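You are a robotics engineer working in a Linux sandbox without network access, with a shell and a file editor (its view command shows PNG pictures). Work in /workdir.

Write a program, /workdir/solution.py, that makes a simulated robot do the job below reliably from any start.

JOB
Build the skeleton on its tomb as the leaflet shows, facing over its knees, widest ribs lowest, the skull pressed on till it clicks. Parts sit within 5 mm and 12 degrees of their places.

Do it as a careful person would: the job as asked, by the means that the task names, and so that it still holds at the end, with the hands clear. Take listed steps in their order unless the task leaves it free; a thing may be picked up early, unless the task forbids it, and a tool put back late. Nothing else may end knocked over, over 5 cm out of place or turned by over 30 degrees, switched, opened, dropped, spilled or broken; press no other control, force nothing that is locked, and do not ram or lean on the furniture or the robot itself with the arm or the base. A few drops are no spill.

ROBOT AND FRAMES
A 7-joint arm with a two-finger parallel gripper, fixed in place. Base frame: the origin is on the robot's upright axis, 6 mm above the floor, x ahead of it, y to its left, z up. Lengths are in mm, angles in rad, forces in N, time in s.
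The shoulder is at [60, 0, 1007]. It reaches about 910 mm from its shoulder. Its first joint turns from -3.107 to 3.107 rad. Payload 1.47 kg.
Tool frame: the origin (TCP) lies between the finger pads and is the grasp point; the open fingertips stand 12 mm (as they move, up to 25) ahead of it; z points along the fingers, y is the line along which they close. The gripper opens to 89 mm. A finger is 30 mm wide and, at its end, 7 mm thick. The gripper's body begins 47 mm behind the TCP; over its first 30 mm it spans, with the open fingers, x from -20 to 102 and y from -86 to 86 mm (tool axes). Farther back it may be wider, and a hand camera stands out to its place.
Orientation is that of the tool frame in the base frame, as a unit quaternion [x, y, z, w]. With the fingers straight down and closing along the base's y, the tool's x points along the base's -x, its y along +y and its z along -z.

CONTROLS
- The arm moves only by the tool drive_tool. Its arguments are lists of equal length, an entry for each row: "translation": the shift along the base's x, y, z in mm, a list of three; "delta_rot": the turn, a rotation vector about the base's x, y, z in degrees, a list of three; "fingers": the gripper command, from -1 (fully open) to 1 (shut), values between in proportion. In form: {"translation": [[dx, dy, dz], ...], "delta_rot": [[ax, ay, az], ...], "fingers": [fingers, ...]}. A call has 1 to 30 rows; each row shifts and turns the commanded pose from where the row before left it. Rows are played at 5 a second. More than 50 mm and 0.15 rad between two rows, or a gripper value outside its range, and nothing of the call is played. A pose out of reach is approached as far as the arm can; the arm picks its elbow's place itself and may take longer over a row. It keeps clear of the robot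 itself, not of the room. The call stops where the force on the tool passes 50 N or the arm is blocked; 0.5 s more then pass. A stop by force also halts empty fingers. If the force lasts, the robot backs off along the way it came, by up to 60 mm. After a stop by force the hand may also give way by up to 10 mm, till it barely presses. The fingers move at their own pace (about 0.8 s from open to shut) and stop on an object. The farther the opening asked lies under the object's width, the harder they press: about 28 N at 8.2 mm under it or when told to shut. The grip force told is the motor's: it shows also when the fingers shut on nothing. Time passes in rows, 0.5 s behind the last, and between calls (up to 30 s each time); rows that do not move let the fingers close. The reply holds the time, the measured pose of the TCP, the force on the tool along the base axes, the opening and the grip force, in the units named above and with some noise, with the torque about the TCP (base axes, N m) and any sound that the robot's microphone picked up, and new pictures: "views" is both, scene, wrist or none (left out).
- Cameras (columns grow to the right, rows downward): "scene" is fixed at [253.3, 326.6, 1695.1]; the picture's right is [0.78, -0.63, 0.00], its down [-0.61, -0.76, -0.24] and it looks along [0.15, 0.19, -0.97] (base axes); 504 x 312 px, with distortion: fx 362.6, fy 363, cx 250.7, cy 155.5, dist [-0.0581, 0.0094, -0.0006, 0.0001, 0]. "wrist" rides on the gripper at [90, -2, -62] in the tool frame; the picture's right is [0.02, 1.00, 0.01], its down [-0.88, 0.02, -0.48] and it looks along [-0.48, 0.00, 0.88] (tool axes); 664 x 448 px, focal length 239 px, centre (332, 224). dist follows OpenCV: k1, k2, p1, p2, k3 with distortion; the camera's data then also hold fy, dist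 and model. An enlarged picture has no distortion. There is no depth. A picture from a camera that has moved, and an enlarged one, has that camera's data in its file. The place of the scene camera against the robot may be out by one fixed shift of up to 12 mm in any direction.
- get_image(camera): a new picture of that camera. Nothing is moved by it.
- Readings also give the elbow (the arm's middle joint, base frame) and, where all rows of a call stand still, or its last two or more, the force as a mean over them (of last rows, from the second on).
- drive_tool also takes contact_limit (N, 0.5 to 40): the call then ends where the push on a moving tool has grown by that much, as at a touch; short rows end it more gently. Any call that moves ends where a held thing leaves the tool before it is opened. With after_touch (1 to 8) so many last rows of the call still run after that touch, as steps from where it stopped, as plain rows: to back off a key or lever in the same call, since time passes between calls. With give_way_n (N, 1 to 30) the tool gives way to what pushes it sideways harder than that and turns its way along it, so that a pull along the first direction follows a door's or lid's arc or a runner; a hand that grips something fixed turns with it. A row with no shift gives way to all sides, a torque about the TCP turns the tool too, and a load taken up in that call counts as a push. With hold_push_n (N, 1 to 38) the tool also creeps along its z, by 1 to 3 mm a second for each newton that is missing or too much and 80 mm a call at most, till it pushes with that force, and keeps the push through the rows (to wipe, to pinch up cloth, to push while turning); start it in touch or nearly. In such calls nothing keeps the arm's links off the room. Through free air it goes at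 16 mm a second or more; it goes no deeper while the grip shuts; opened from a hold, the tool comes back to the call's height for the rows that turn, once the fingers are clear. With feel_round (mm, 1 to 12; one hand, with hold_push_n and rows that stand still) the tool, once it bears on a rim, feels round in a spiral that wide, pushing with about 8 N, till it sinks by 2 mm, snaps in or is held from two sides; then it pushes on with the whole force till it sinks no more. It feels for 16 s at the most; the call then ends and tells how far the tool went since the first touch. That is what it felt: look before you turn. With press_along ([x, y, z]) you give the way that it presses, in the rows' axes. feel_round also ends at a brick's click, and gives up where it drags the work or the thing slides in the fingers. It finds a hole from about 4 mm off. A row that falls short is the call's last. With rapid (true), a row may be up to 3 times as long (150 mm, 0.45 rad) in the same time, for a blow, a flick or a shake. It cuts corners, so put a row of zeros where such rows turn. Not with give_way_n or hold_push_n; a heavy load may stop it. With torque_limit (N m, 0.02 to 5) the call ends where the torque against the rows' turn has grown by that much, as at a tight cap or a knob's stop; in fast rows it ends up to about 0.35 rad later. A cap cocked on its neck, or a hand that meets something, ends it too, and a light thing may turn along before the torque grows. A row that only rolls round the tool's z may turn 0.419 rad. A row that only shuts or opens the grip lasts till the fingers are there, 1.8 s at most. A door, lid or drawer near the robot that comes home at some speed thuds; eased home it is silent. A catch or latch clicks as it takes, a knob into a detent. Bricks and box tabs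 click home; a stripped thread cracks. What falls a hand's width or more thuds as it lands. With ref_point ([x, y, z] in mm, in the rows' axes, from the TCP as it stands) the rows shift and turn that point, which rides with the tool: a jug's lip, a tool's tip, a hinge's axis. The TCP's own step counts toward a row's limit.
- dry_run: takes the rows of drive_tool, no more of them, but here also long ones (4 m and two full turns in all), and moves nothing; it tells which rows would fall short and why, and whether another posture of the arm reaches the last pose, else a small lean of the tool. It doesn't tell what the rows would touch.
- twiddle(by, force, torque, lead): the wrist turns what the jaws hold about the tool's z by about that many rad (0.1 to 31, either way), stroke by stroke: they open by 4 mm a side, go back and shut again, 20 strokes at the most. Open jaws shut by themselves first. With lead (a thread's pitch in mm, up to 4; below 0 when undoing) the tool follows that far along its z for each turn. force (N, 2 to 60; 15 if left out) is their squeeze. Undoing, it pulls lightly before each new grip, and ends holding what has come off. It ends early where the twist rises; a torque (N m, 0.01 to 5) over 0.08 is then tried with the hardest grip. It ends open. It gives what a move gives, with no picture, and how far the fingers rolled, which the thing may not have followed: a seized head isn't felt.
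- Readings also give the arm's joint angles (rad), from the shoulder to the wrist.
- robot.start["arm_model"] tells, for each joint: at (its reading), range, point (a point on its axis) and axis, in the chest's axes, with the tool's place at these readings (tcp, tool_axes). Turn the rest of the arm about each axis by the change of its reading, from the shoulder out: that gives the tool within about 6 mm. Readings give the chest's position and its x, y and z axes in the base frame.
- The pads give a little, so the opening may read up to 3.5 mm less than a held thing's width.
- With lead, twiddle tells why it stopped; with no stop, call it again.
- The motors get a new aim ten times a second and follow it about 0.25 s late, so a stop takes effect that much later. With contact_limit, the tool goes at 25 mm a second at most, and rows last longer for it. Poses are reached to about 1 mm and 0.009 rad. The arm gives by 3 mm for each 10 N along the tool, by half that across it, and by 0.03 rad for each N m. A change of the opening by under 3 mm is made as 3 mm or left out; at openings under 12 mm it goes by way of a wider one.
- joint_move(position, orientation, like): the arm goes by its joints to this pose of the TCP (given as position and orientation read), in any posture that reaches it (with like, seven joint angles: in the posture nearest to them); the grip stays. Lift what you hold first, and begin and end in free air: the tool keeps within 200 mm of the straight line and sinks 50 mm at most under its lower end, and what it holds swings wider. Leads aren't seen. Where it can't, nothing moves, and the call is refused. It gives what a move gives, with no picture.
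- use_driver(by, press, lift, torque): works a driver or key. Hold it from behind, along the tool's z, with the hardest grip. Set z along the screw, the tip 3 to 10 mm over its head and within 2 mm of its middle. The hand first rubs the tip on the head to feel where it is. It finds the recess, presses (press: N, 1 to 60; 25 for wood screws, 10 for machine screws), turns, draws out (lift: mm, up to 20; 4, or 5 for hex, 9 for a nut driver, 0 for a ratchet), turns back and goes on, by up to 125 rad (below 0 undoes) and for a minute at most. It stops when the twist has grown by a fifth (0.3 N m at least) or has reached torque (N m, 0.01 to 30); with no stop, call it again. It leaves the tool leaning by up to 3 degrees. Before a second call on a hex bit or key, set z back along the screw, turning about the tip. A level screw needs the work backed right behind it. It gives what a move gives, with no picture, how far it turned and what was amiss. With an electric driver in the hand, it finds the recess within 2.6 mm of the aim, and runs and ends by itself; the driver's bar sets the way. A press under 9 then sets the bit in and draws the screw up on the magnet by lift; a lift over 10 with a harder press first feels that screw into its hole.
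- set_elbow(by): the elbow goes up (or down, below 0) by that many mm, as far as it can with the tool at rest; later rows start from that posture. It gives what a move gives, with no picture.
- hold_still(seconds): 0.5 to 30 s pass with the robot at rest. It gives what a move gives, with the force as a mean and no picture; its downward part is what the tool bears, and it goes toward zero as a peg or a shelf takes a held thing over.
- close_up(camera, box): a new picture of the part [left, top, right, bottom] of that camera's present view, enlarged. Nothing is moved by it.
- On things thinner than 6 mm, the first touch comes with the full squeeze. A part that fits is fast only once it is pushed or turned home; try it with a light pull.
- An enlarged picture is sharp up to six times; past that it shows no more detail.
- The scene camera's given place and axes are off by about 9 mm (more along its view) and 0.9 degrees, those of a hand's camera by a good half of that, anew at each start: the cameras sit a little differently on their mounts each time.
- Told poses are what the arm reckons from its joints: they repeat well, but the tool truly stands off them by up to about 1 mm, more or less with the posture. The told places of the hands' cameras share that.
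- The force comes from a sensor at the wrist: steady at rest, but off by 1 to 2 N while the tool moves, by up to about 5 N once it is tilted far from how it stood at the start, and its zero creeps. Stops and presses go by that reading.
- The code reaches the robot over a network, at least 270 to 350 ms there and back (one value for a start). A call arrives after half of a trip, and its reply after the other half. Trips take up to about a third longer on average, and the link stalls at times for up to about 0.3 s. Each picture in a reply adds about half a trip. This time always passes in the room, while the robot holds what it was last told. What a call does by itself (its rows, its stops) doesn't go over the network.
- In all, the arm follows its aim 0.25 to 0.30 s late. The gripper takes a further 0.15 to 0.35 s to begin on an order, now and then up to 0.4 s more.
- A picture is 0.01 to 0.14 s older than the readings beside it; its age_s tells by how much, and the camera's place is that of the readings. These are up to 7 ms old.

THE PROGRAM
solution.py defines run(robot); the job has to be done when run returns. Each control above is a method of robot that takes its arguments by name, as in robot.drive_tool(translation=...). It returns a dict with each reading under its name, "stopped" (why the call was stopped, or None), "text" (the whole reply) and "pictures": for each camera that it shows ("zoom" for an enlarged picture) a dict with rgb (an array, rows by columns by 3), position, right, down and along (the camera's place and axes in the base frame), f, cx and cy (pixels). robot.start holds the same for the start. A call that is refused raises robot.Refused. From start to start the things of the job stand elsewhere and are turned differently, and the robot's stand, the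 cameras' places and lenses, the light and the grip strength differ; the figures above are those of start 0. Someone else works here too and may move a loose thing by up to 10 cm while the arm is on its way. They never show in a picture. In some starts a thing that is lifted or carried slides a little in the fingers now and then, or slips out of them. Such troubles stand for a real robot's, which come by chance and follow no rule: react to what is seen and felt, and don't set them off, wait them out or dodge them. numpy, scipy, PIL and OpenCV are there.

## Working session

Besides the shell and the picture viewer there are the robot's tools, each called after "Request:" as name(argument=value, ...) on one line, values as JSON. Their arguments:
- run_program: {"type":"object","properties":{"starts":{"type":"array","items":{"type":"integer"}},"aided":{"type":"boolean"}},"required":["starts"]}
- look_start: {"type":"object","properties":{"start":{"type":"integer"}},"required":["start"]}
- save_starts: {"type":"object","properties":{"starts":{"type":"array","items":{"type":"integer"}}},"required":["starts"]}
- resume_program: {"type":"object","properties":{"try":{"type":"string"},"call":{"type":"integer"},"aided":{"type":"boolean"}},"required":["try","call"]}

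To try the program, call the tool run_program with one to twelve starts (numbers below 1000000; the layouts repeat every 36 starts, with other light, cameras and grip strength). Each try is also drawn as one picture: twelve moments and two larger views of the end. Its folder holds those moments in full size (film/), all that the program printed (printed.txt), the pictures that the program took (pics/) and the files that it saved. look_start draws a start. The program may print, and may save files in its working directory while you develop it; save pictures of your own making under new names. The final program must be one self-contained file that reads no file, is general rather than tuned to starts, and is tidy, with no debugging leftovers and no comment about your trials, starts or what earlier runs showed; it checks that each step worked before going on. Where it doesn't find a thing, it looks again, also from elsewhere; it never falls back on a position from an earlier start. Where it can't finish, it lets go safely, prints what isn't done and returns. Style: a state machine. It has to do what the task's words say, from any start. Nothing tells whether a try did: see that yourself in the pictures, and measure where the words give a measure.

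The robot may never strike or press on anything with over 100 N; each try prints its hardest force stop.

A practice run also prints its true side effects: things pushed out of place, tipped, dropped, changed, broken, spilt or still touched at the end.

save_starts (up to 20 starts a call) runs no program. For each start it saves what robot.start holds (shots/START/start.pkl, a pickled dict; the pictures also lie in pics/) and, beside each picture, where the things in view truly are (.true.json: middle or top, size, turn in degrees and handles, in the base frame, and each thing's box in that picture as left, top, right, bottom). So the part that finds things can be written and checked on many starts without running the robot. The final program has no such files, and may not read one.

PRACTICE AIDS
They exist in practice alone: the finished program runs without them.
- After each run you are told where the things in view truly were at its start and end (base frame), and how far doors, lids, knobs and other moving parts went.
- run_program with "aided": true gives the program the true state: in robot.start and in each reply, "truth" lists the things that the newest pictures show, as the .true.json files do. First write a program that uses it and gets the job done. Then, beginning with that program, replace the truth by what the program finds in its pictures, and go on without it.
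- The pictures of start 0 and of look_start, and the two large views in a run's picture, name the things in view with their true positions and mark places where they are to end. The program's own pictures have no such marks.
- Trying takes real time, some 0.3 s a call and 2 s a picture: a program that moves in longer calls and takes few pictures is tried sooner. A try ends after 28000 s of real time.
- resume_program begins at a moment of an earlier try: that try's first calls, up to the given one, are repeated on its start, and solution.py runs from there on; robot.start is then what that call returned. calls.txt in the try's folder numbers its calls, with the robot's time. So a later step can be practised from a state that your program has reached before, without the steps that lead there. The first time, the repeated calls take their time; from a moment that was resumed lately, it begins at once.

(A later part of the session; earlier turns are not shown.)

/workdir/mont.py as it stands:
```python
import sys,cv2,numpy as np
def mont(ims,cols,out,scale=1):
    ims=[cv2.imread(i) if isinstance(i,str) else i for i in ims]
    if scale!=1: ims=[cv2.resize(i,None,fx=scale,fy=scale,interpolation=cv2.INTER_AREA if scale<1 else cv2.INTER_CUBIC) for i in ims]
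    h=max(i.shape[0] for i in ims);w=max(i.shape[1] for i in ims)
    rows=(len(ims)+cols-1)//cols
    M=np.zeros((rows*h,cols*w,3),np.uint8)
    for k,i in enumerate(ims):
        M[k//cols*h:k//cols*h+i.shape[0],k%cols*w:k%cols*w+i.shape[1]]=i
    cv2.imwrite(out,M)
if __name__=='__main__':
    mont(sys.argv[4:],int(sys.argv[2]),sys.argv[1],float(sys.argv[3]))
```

View /workdir/tmp/m.png

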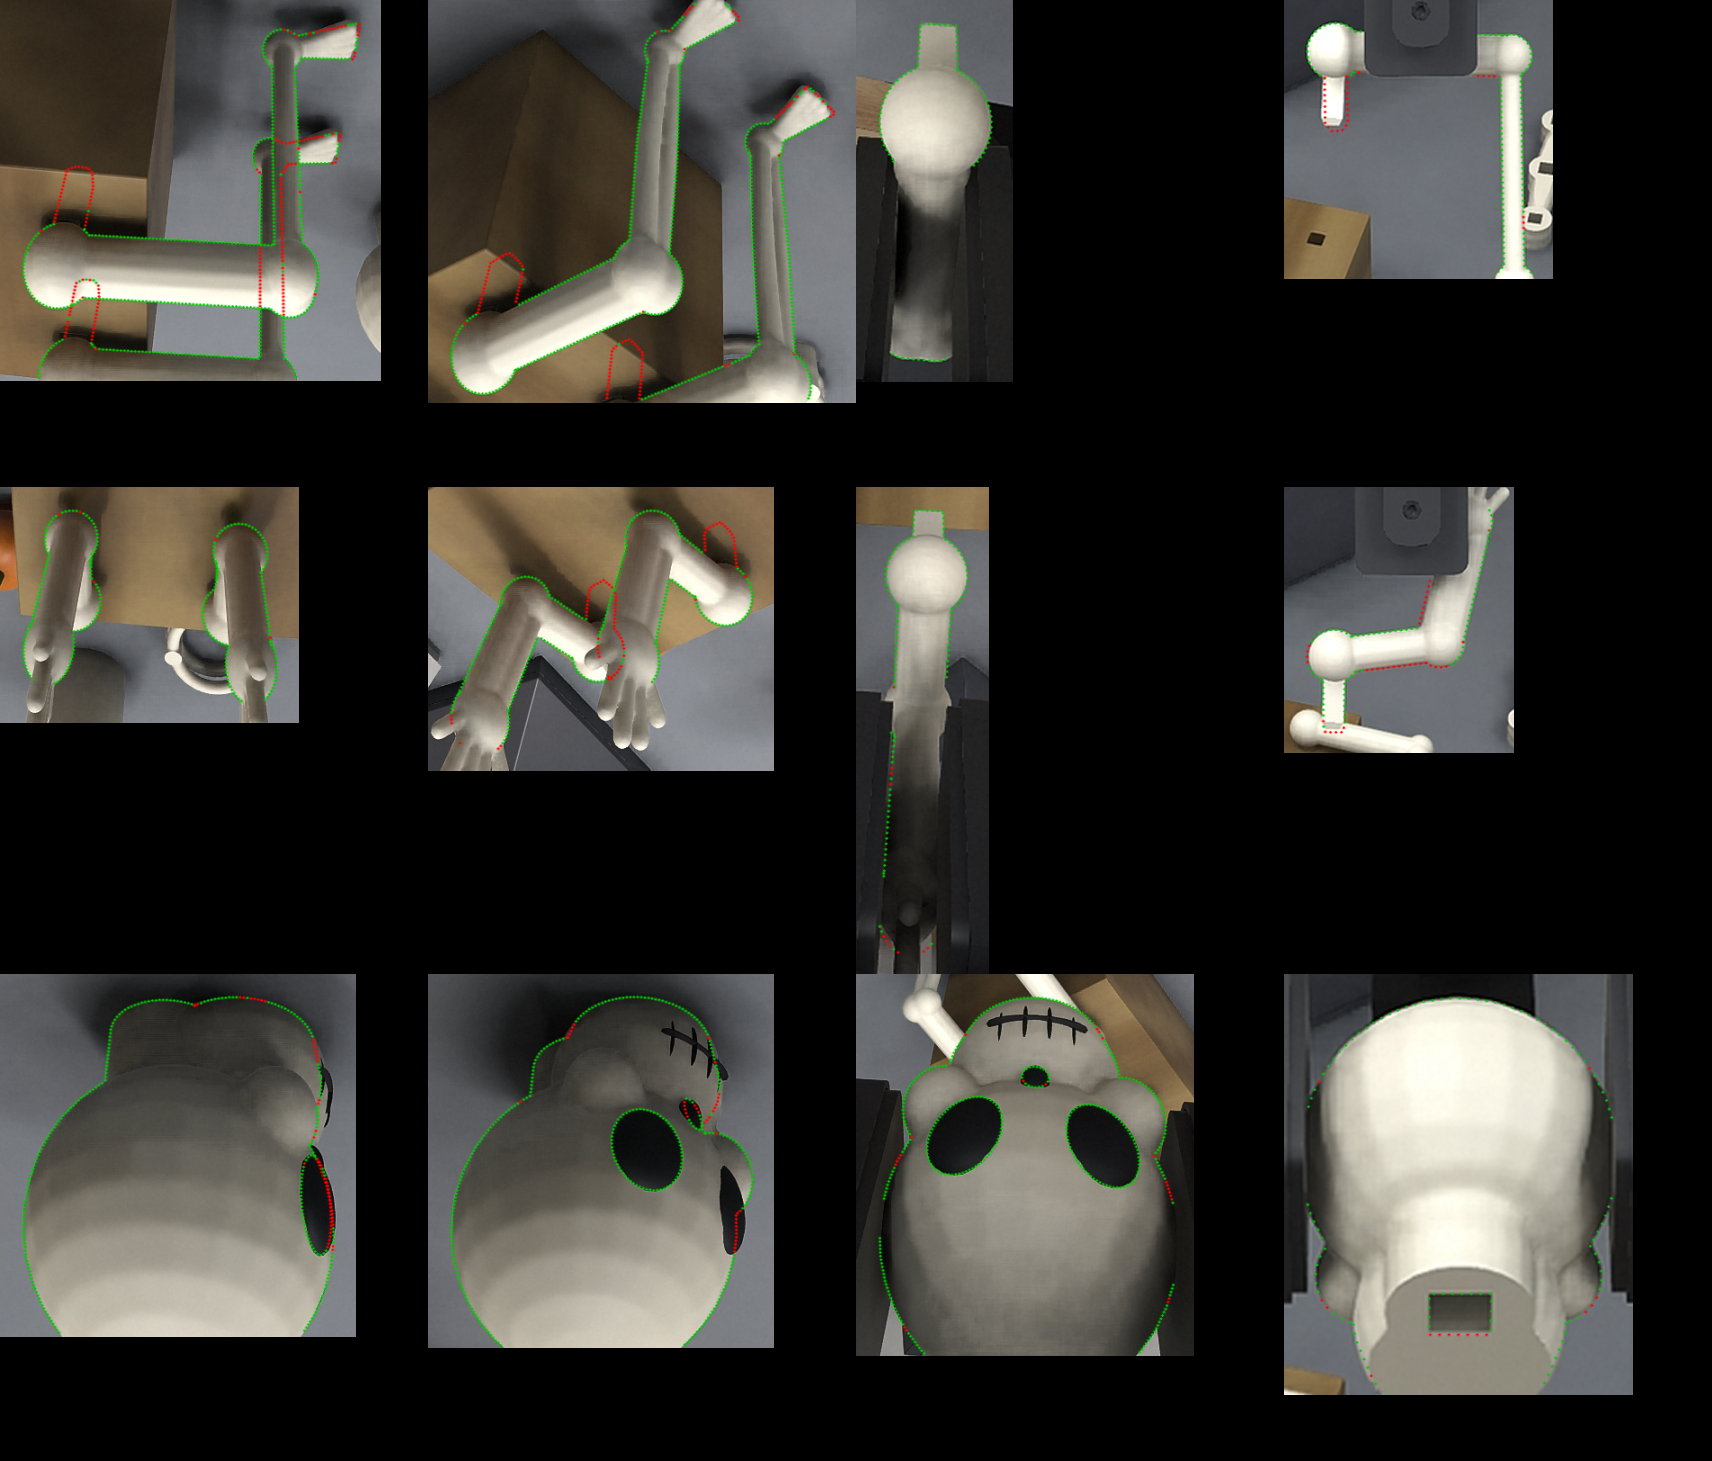

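```bash
cd /workdir && ls && ls src dev runs && cat src/10_geometry.py src/20_shapes.py src/25_hand.py
```

```text
dev
mont.py
pics
runs
shots
show.py
solution.py
src
start0
tmp
dev:
base0.py
cal0.py
e1.py
e2.py
e3.py
e4.py
e5.py
e6.py
kin.py
lib.py
m1.py
m2.py
m3.py
mfit.py

runs:
002_start1
004_start2
005_start4
006_start4
007_start4
008_start5
009_start5
010_start0
010_start1
010_start2

src:
10_geometry.py
20_shapes.py
25_hand.py
30_vision.py
import itertools
from dataclasses import dataclass, field

import cv2
import numpy as np
from scipy import ndimage
from scipy.optimize import least_squares
from scipy.spatial import ConvexHull, cKDTree
from scipy.spatial.transform import Rotation

UP = np.array([0.0, 0.0, 1.0])
inv = np.linalg.inv
norm = np.linalg.norm


# ---------------------------------------------------------------- geometry
# A pose is a 4 x 4 matrix. Lengths are in mm, angles in degrees unless said otherwise.

def pose(position=(0, 0, 0), rotation=None):
    result = np.eye(4)
    result[:3, 3] = position
    if rotation is not None:
        result[:3, :3] = rotation
    return result


def shift(x=0.0, y=0.0, z=0.0):
    return pose((x, y, z))


def turn(axis, degrees):
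    return pose(rotation=Rotation.from_euler(axis, degrees, degrees=True).as_matrix())


def standing(position, yaw):
    return pose(position) @ turn("z", yaw)


def apply(frame, points):
    return np.asarray(points, float) @ frame[:3, :3].T + frame[:3, 3]


def yaw_of(frame):
    return np.degrees(np.arctan2(frame[1, 0], frame[0, 0]))


def lean_of(frame):
    return np.degrees(np.arccos(np.clip(frame[2, 2], -1, 1)))


def rotation_between(start, end):
    """The rotation vector (base axes, degrees) that takes one pose's axes to another's."""
    return Rotation.from_matrix(end[:3, :3] @ start[:3, :3].T).as_rotvec(degrees=True)


def distance(one, other):
    return norm(one[:3, 3] - other[:3, 3])


def wrap(degrees):
    return (degrees + 180.0) % 360.0 - 180.0


def unit(vectors):
    return vectors / np.maximum(norm(vectors, axis=-1, keepdims=True), 1e-9)


def heading(degrees):
    return np.array([np.cos(np.radians(degrees)), np.sin(np.radians(degrees)), 0.0])


def circle(count):
    angles = np.arange(count) * 2 * np.pi / count
    return np.c_[np.cos(angles), np.sin(angles)]


# ---------------------------------------------------------------- shapes

class Solid:
    """The convex hull of some ellipsoids, each given as (centre, radius or three radii)."""

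    RING = circle(40)

    def __init__(self, *ellipsoids, traced=True):
        self.centres = np.array([centre for centre, _ in ellipsoids], float)
        self.radii = np.maximum([np.ones(3) * radii for _, radii in ellipsoids], 0.01)
        self.traced = traced

    def grazing_points(self, eye):
        """Where lines of sight from the eye graze the ellipsoids."""
        to_eye = (eye - self.centres) / self.radii
        far = np.maximum(norm(to_eye, axis=1, keepdims=True), 1.001)
        first = unit(np.cross(to_eye, [0.36, 0.8, 0.48]))
        second = np.cross(to_eye / far, first)
        ring = self.RING[:, :1, None] * first + self.RING[:, 1:, None] * second
        return (self.centres + self.radii * (to_eye / far ** 2 + ring * np.sqrt(1 - far ** -2))).reshape(-1, 3)

    def skin(self, spacing):
        """Points all over the surface."""
        ways = unit(np.array([w for w in itertools.product(range(-2, 3), repeat=3) if any(w)], float))
        cloud = (self.centres + self.radii * ways[:, None]).reshape(-1, 3)
        points = []
        for corners in cloud[ConvexHull(cloud).simplices]:
            steps = int(np.ceil(norm(corners - np.roll(corners, 1, 0), axis=1).max() / spacing * 1.5))
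            i, j = np.triu_indices(steps + 1)
            points.append(np.c_[i, j - i, steps - j] @ corners / steps)
        return np.vstack(points)


@dataclass
class Rim:
    """A sharp edge, seen when one of its faces looks at the camera. A dark rim is a
    closed loop round something dark, anticlockwise as seen from outside."""
    points: np.ndarray
    faces: list
    dark: bool = False
    weight: float = 1.0


@dataclass
class Shape:
    solids: list
    rims: list = field(default_factory=list)
    cloud: np.ndarray = None

    def skin(self):
        """Points about 3 mm apart on the surface."""
        if self.cloud is None:
            points = np.vstack([solid.skin(3.0) for solid in self.solids])
            points = points[np.argsort(-norm(points - points.mean(0), axis=1))]
            self.cloud = points[np.unique(np.round(points / 3.0), axis=0, return_index=True)[1]]
        return self.cloud


def ball(centre, radii, **options):
    return Solid((centre, radii), **options)


def rod(start, end, radius, end_radius=None, **options):
    return Solid((start, radius), (end, radius if end_radius is None else end_radius), **options)


def drum(x, y, low, high, across, along=None, **options):
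    radii = (across, along or across, 0)
    return rod((x, y, low), (x, y, high), radii, **options)


def box_corners(low, high):
    return np.array(list(itertools.product(*zip(low, high))), float)


def block(corners, **options):
    return Solid(*[(corner, 0) for corner in corners], **options)


def square(x, y, z, half, half_y=None):
    signs = np.array([(1, 1), (-1, 1), (-1, -1), (1, -1), (1, 1)])
    return np.c_[signs * (half, half_y or half) + (x, y), np.full(5, z)]


def socket(x, y, z, half, weight=4.0):
    return Rim(square(x, y, z, half), [UP], dark=True, weight=weight)


def arc(x, y, z, radius, start=0, end=360):
    return Rim(np.array([(x, y, z) + radius * heading(a) for a in np.linspace(start, end, 41)]), [UP])


def box_rims(x, y, half_x, half_y, low, high, foot=True):
    """The edges of an upright box."""
    top, bottom = square(x, y, high, half_x, half_y), square(x, y, low, half_x, half_y)
    rims = []
    for k in range(4):
        side, before = heading(90 * k + 90), heading(90 * k)
        rims += [Rim(top[k:k + 2], [UP]), Rim(np.array([top[k], bottom[k]]), [side, before])]
        if foot:
            rims.append(Rim(bottom[k:k + 2], [side], weight=0.3))
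    return rims


def tip_reach(opening):
    return 25.0 - 13.0 * (opening / 89.0) ** 2


def finger_boxes(opening):
    half, tip = opening / 2, tip_reach(opening)
    boxes = [((-15, half, tip - 40), (15, half + 7, tip)), ((-9, half + 7, tip - 48), (9, half + 14, tip - 7)),((-13, half+1, tip - 75), (13, half + 22, tip - 38))]
    boxes += [((a[0], -b[1], a[2]), (b[0], -a[1], b[2])) for a, b in boxes]
    return np.array(boxes, float)
```

```bash
cd /workdir && cat src/30_vision.py dev/lib.py
```

```text
# ---------------------------------------------------------------- fitting shapes to pictures

class View:
    """A picture of the hand camera, with the poses of the camera and the tool."""

    MIX = np.array([[1 / 3, 1 / 3, 1 / 3], [0.9, 0.0, -0.9], [-0.4, 0.8, -0.4]], np.float32)

    def __init__(self, picture, camera, tool, opening):
        self.rgb = np.ascontiguousarray(picture["rgb"], np.uint8)
        self.f = picture["f"]
        self.centre = np.array([picture["cx"], picture["cy"]]) - 0.5
        self.size = np.array(self.rgb.shape[1::-1])
        self.camera, self.tool, self.opening = camera, tool, opening
        self.colours = cv2.GaussianBlur(self.rgb.astype(np.float32), (0, 0), 0.7) @ self.MIX.T

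    @property
    def eye(self):
        return self.camera[:3, 3]

    def project(self, points):
        """Pixels and depths of points in the base frame."""
        local = (np.asarray(points, float) - self.eye) @ self.camera[:3, :3]
        depth = np.maximum(local[..., 2], 3.0)
        return self.centre + self.f * local[..., :2] / depth[..., None], depth

    def rays(self, pixels):
        flat = (np.asarray(pixels, float) - self.centre) / self.f
        return unit(np.concatenate([flat, np.ones_like(flat[..., :1])], -1)) @ self.camera[:3, :3].T

    def on_level(self, pixels, z):
        rays = self.rays(pixels)
        return self.eye + rays * (z - self.eye[2]) / np.minimum(rays[..., 2:], -0.05)

    def shows(self, points, margin=3):
        """Which points are inside the picture and not behind a finger."""
        pixels, depth = self.project(points)
        shown = (depth > 10) & (pixels > margin).all(1) & (pixels < self.size - 1 - margin).all(1)
        to_tool = inv(self.tool)
        eye = apply(to_tool, self.eye)
        way = apply(to_tool, points) - eye + 1e-9
        for low, high in finger_boxes(self.opening):
            one, other = (low - 0.7 - eye) / way, (high + 0.7 - eye) / way
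            enters = np.minimum(one, other).max(1)
            shown &= (enters > 1) | (enters > np.maximum(one, other).min(1))
        return shown

    def silhouettes(self, shape, frame):
        """For each solid, its outline as a closed loop of points in the base frame."""
        eye, loops = apply(inv(frame), self.eye), []
        for solid in shape.solids:
            points = apply(frame, solid.grazing_points(eye))
            order = cv2.convexHull(self.project(points)[0].astype(np.float32), returnPoints=False)[:, 0]
            loops.append(points[np.r_[order, order[0]]])
        return loops

    def fill(self, loops):
        mask = np.zeros(self.rgb.shape[:2], np.uint8)
        for loop in loops:
            pixels = np.clip(self.project(loop)[0], -2e4, 2e4)
            cv2.fillConvexPoly(mask, np.round(pixels * 8).astype(np.int32), 1, shift=3)
        return mask

    def cover(self, bodies, grow=4):
        """The pixels that the bodies take up."""
        mask = self.fill([loop for body in bodies for loop in self.silhouettes(body.shape, body.frame)])
        return cv2.dilate(mask, np.ones((2 * grow + 1, 2 * grow + 1), np.uint8))


@dataclass
class Body:
    """A shape at a pose and a scale. Its score is the share of its outline found in pictures."""
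    shape: Shape
    pose: np.ndarray
    scale: float
    score: float = 0.0

    @property
    def frame(self):
        return self.pose @ np.diag([self.scale] * 3 + [1])

    @property
    def position(self):
        return self.pose[:3, 3]

    def at(self, new_pose):
        return Body(self.shape, new_pose, self.scale, self.score)

    def point(self, local):
        return apply(self.frame, local)

    def skin(self):
        return self.point(self.shape.skin())


@dataclass
class Outline:
    """Samples along the edges that a body should show in a view."""
    points: np.ndarray
    pixels: np.ndarray
    depth: np.ndarray
    normals: np.ndarray
    dark: np.ndarray
    weight: np.ndarray
    line: np.ndarray


def pick(image, pixels):
    x, y = np.round(pixels).astype(int).T
    return image[np.clip(y, 0, image.shape[0] - 1), np.clip(x, 0, image.shape[1] - 1)]


def outline(body, view, hidden=None, spacing=4.0):
    frame = body.frame
    loops = view.silhouettes(body.shape, frame)
    eye = apply(inv(frame), view.eye)
    lines = [(k, loop, False, 1.0) for k, loop in enumerate(loops) if body.shape.solids[k].traced]
    for k, rim in enumerate(body.shape.rims, len(loops)):
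        if (np.array(rim.faces) @ unit(eye - rim.points.mean(0))).max() > (0.3 if rim.dark else 0.03):
            lines.append((k, apply(frame, rim.points), rim.dark, rim.weight))
    columns = [(np.zeros((0, 3)), np.zeros((0, 2)), np.zeros(0, bool), np.zeros(0), np.zeros(0, int))]
    for k, line, dark, weight in lines:
        pixels, depth = view.project(line)
        steps = np.diff(pixels, axis=0)
        run = np.r_[0, np.cumsum(norm(steps, axis=1) + 1e-9)]
        count = int(np.clip(run[-1] / spacing, 12 if dark else 2, 800))
        place = np.interp((np.arange(count) + 0.5) * run[-1] / count, run, np.arange(len(run)))
        i, part = place.astype(int), place % 1
        part = part / depth[i + 1] / (part / depth[i + 1] + (1 - part) / depth[i])
        columns.append((line[i] + part[:, None] * (line[i + 1] - line[i]), unit(steps[i])[:, ::-1] * (-1, 1),
                        np.full(count, dark), np.full(count, weight), np.full(count, k)))
    points, normals, dark, weight, line = (np.concatenate(column) for column in zip(*columns))
    pixels, depth = view.project(points)
    keep = view.shows(points)
    keep &= (line >= len(loops)) | (pick(view.fill(loops), pixels - 2.0 * normals) == 0)
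    if hidden is not None:
        keep &= pick(hidden, pixels) == 0
    return Outline(*(column[keep] for column in (points, pixels, depth, normals, dark, weight, line)))


def find_edges(view, samples, reach, count=3):
    """The strongest edges across each sample: their offsets (px) and how much each is trusted."""
    steps = np.arange(-reach - 2, reach + 3, dtype=np.float32)
    tangents = samples.normals[:, ::-1] * (1, -1)
    profile = 0
    for side in (-1.5, 0.0, 1.5):
        grid = (samples.pixels + side * tangents)[:, None] + steps[:, None] * samples.normals[:, None]
        profile = profile + cv2.remap(view.colours, grid.astype(np.float32), None, cv2.INTER_CUBIC,
                                      borderMode=cv2.BORDER_REPLICATE) / 3
    slope = (profile[:, 2:] - profile[:, :-2]) / 2
    strength = np.where(samples.dark[:, None], np.maximum(slope[..., 0], 0), norm(slope, axis=2))
    before, middle, after = strength[:, :-2], strength[:, 1:-1], strength[:, 2:]
    floor = ndimage.grey_opening(strength, size=(1, 9), mode="nearest")[:, 1:-1]
    peaks = np.where((middle >= before) & (middle > after), middle - floor, 0)
    offsets = steps[2:-2] + np.clip(0.5 * (after - before) / np.maximum(2 * middle - before - after, 1e-6), -1, 1)
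    best = np.argsort(-peaks, axis=1)[:, :count]
    peaks, offsets = np.take_along_axis(peaks, best, 1), np.take_along_axis(offsets, best, 1)
    return offsets, np.clip((peaks - 0.7) / 1.6, 0, 1) * np.sqrt(peaks / (peaks[:, :1] + 1e-6))


def agreement(body, views, masks):
    """The share of a body's outline that lies on edges in the views."""
    found = total = 0.0
    for view, hidden in zip(views, masks):
        samples = outline(body, view, hidden)
        if len(samples.pixels):
            offsets, trust = find_edges(view, samples, 6)
            near = np.abs(offsets) < (0.7 + 0.2 * view.f / samples.depth)[:, None]
            found += samples.weight @ (trust * near).max(1)
            total += samples.weight.sum()
    return found / max(total, 60.0)


def fit(body, views, spread, reach, in_front=(), axes=np.eye(3), pivot=None):
    """Move a body till its outline lies on the edges in the views.

    spread tells how far it may be off: three shifts and three turns (about pivot, along axes)
    and the scale. Edges are first sought within reach (mm)."""
    spread = np.r_[spread[:3], np.radians(spread[3:6]), spread[6]]
    masks = [view.cover(in_front) if in_front else None for view in views]
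    pivot = body.position if pivot is None else pivot
    start, state = body, np.zeros(7)
    for window in (reach, reach * 0.6, reach * 0.3, reach * 0.15, 0.0, 0.0):
        columns = []
        for view, hidden in zip(views, masks):
            samples = outline(body, view, hidden)
            if len(samples.pixels) < 5:
                continue
            grain = samples.depth / view.f
            offsets, trust = find_edges(view, samples, int(np.clip(max(window, 0.5) / np.median(grain), 3, 60)))
            slant = -(samples.normals * (samples.pixels - view.centre)).sum(1) / view.f
            across = np.c_[samples.normals, slant] @ view.camera[:3, :3].T
            lever = samples.points - pivot - axes @ (state * spread)[:3]
            rows = np.c_[across @ axes, np.cross(lever, across) @ axes,
                         (across * (samples.points - body.position)).sum(1)]
            columns.append((rows * spread, offsets * grain[:, None], trust, samples.weight, grain))
        if not columns:
            return Body(start.shape, start.pose, start.scale)
        rows, offsets, trust, weight, grain = (np.concatenate(column) for column in zip(*columns))
        weight = weight * min(1.0, 60 * len(columns) / weight.sum()) / (0.06 + 0.3 * grain + 0.05 * window) ** 2
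        step = np.zeros(7)
        for share in (0.7, 0.5, 0.35, 0.25, 0.18, 0.12):
            width = (share * window + 0.12 + 0.7 * grain)[:, None]
            belief = trust / (1 + ((offsets - (rows @ step)[:, None]) / width) ** 2) ** 2
            chosen = np.take_along_axis(offsets, belief.argmax(1)[:, None], 1)[:, 0]
            weighted = rows.T * (weight * belief.max(1))
            step = np.linalg.solve(weighted @ rows + np.eye(7), weighted @ chosen - state)
        state += step
        change = state * spread
        motion = pose(pivot + axes @ change[:3], Rotation.from_rotvec(axes @ change[3:6]).as_matrix()) @ pose(-pivot)
        body = Body(start.shape, motion @ start.pose, start.scale * (1 + change[6]))
    body.score = agreement(body, views, masks)
    return body


import glob,pickle,sys,json,time
sys.path.insert(0,'/workdir');sys.path.insert(0,'/workdir/dev')
from mont import mont
import cal0
for _f in sorted(glob.glob('/workdir/src/*.py')): exec(compile(open(_f).read(),_f,'exec'))
np.set_printoptions(precision=2,suppress=True,linewidth=200)
def load_old(run):
    L=pickle.load(open(f'/workdir/runs/{run}/log.pkl','rb'))
    x=cal0.calibrate([l['pic'] for l in L if l['tag'] in('cal','mid')])[0]
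    fix=pose(x[3:6],Rotation.from_rotvec(x[:3]/1000).as_matrix())
    told=lambda p:pose(p['position'],Rotation.from_matrix(np.array([p['right'],p['down'],p['along']]).T).as_matrix())
    M=np.mean([inv(pose(l['p'],l['R']))@told(l['pic']) for l in L if l['tag']=='cal'],0);M[:3,:3]=Rotation.from_matrix(M[:3,:3]).as_matrix()
    V=[]
    for l in L:
        w=l['pic']['rgb'].shape[1]>600;c=told(l['pic'])
        v=View(l['pic'],c@fix if w else c,c@inv(M) if w else pose(l['p'],l['R']),l.get('opening') or 88.8);v.tag=l['tag'];v.truth=l.get('truth');V.append(v)
    return V
def truth(s):
    T={}
    for c in('scene','wrist'):
        for t in json.load(open(f'/workdir/shots/{s}/pics/000_{c}.true.json'))['things']: T[(t['name'],tuple(t['centre']))]=t
    return list(T.values())
def draw(view,bodies,k=1,in_front=(),text='',crop=False):
    im=cv2.resize(view.rgb[:,:,::-1],None,fx=k,fy=k,interpolation=cv2.INTER_CUBIC).copy();P=[]
    for b in bodies:
        s=outline(b,view,view.cover(in_front) if in_front else None)
        if not len(s.pixels): continue
        o,t=find_edges(view,s,6);ok=(t*(np.abs(o)<(0.7+0.2*view.f/s.depth)[:,None])).max(1)
        for p,g in zip(s.pixels,ok): cv2.circle(im,tuple(np.round(((p+.5)*k-.5)*8).astype(int)),7,(0,200,0) if g>.5 else (0,0,255),-1,cv2.LINE_AA,3)
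        P.append(s.pixels*k)
    if crop and P:
        P=np.vstack(P);a=np.maximum(P.min(0)-25,0).astype(int);b=(P.max(0)+25).astype(int);im=im[a[1]:b[1],a[0]:b[0]].copy()
    cv2.putText(im,text,(5,15),0,.5,(0,0,255))
    return im
def ortho(view,T,half,res=8,grid=5):
    "picture of the plane z=0 of frame T with a mm grid"
    hx,hy=half if np.ndim(half) else (half,half)
    xs=np.arange(-hx,hx,1/res);ys=np.arange(hy,-hy,-1/res);X,Y=np.meshgrid(xs,ys)
    uv=view.project(apply(T,np.dstack([X,Y,0*X])))[0].astype(np.float32)
    im=cv2.remap(view.rgb[:,:,::-1].copy(),uv,None,cv2.INTER_CUBIC);ov=im.copy()
    for g in range(-200,200,grid):
        c=(0,0,255) if g==0 else (255,0,0) if g%10==0 else (255,200,0)
        cv2.line(ov,(int((g+hx)*res),0),(int((g+hx)*res),9999),c);cv2.line(ov,(0,int((hy-g)*res)),(9999,int((hy-g)*res)),c)
    return cv2.addWeighted(im,.75,ov,.25,0)
```

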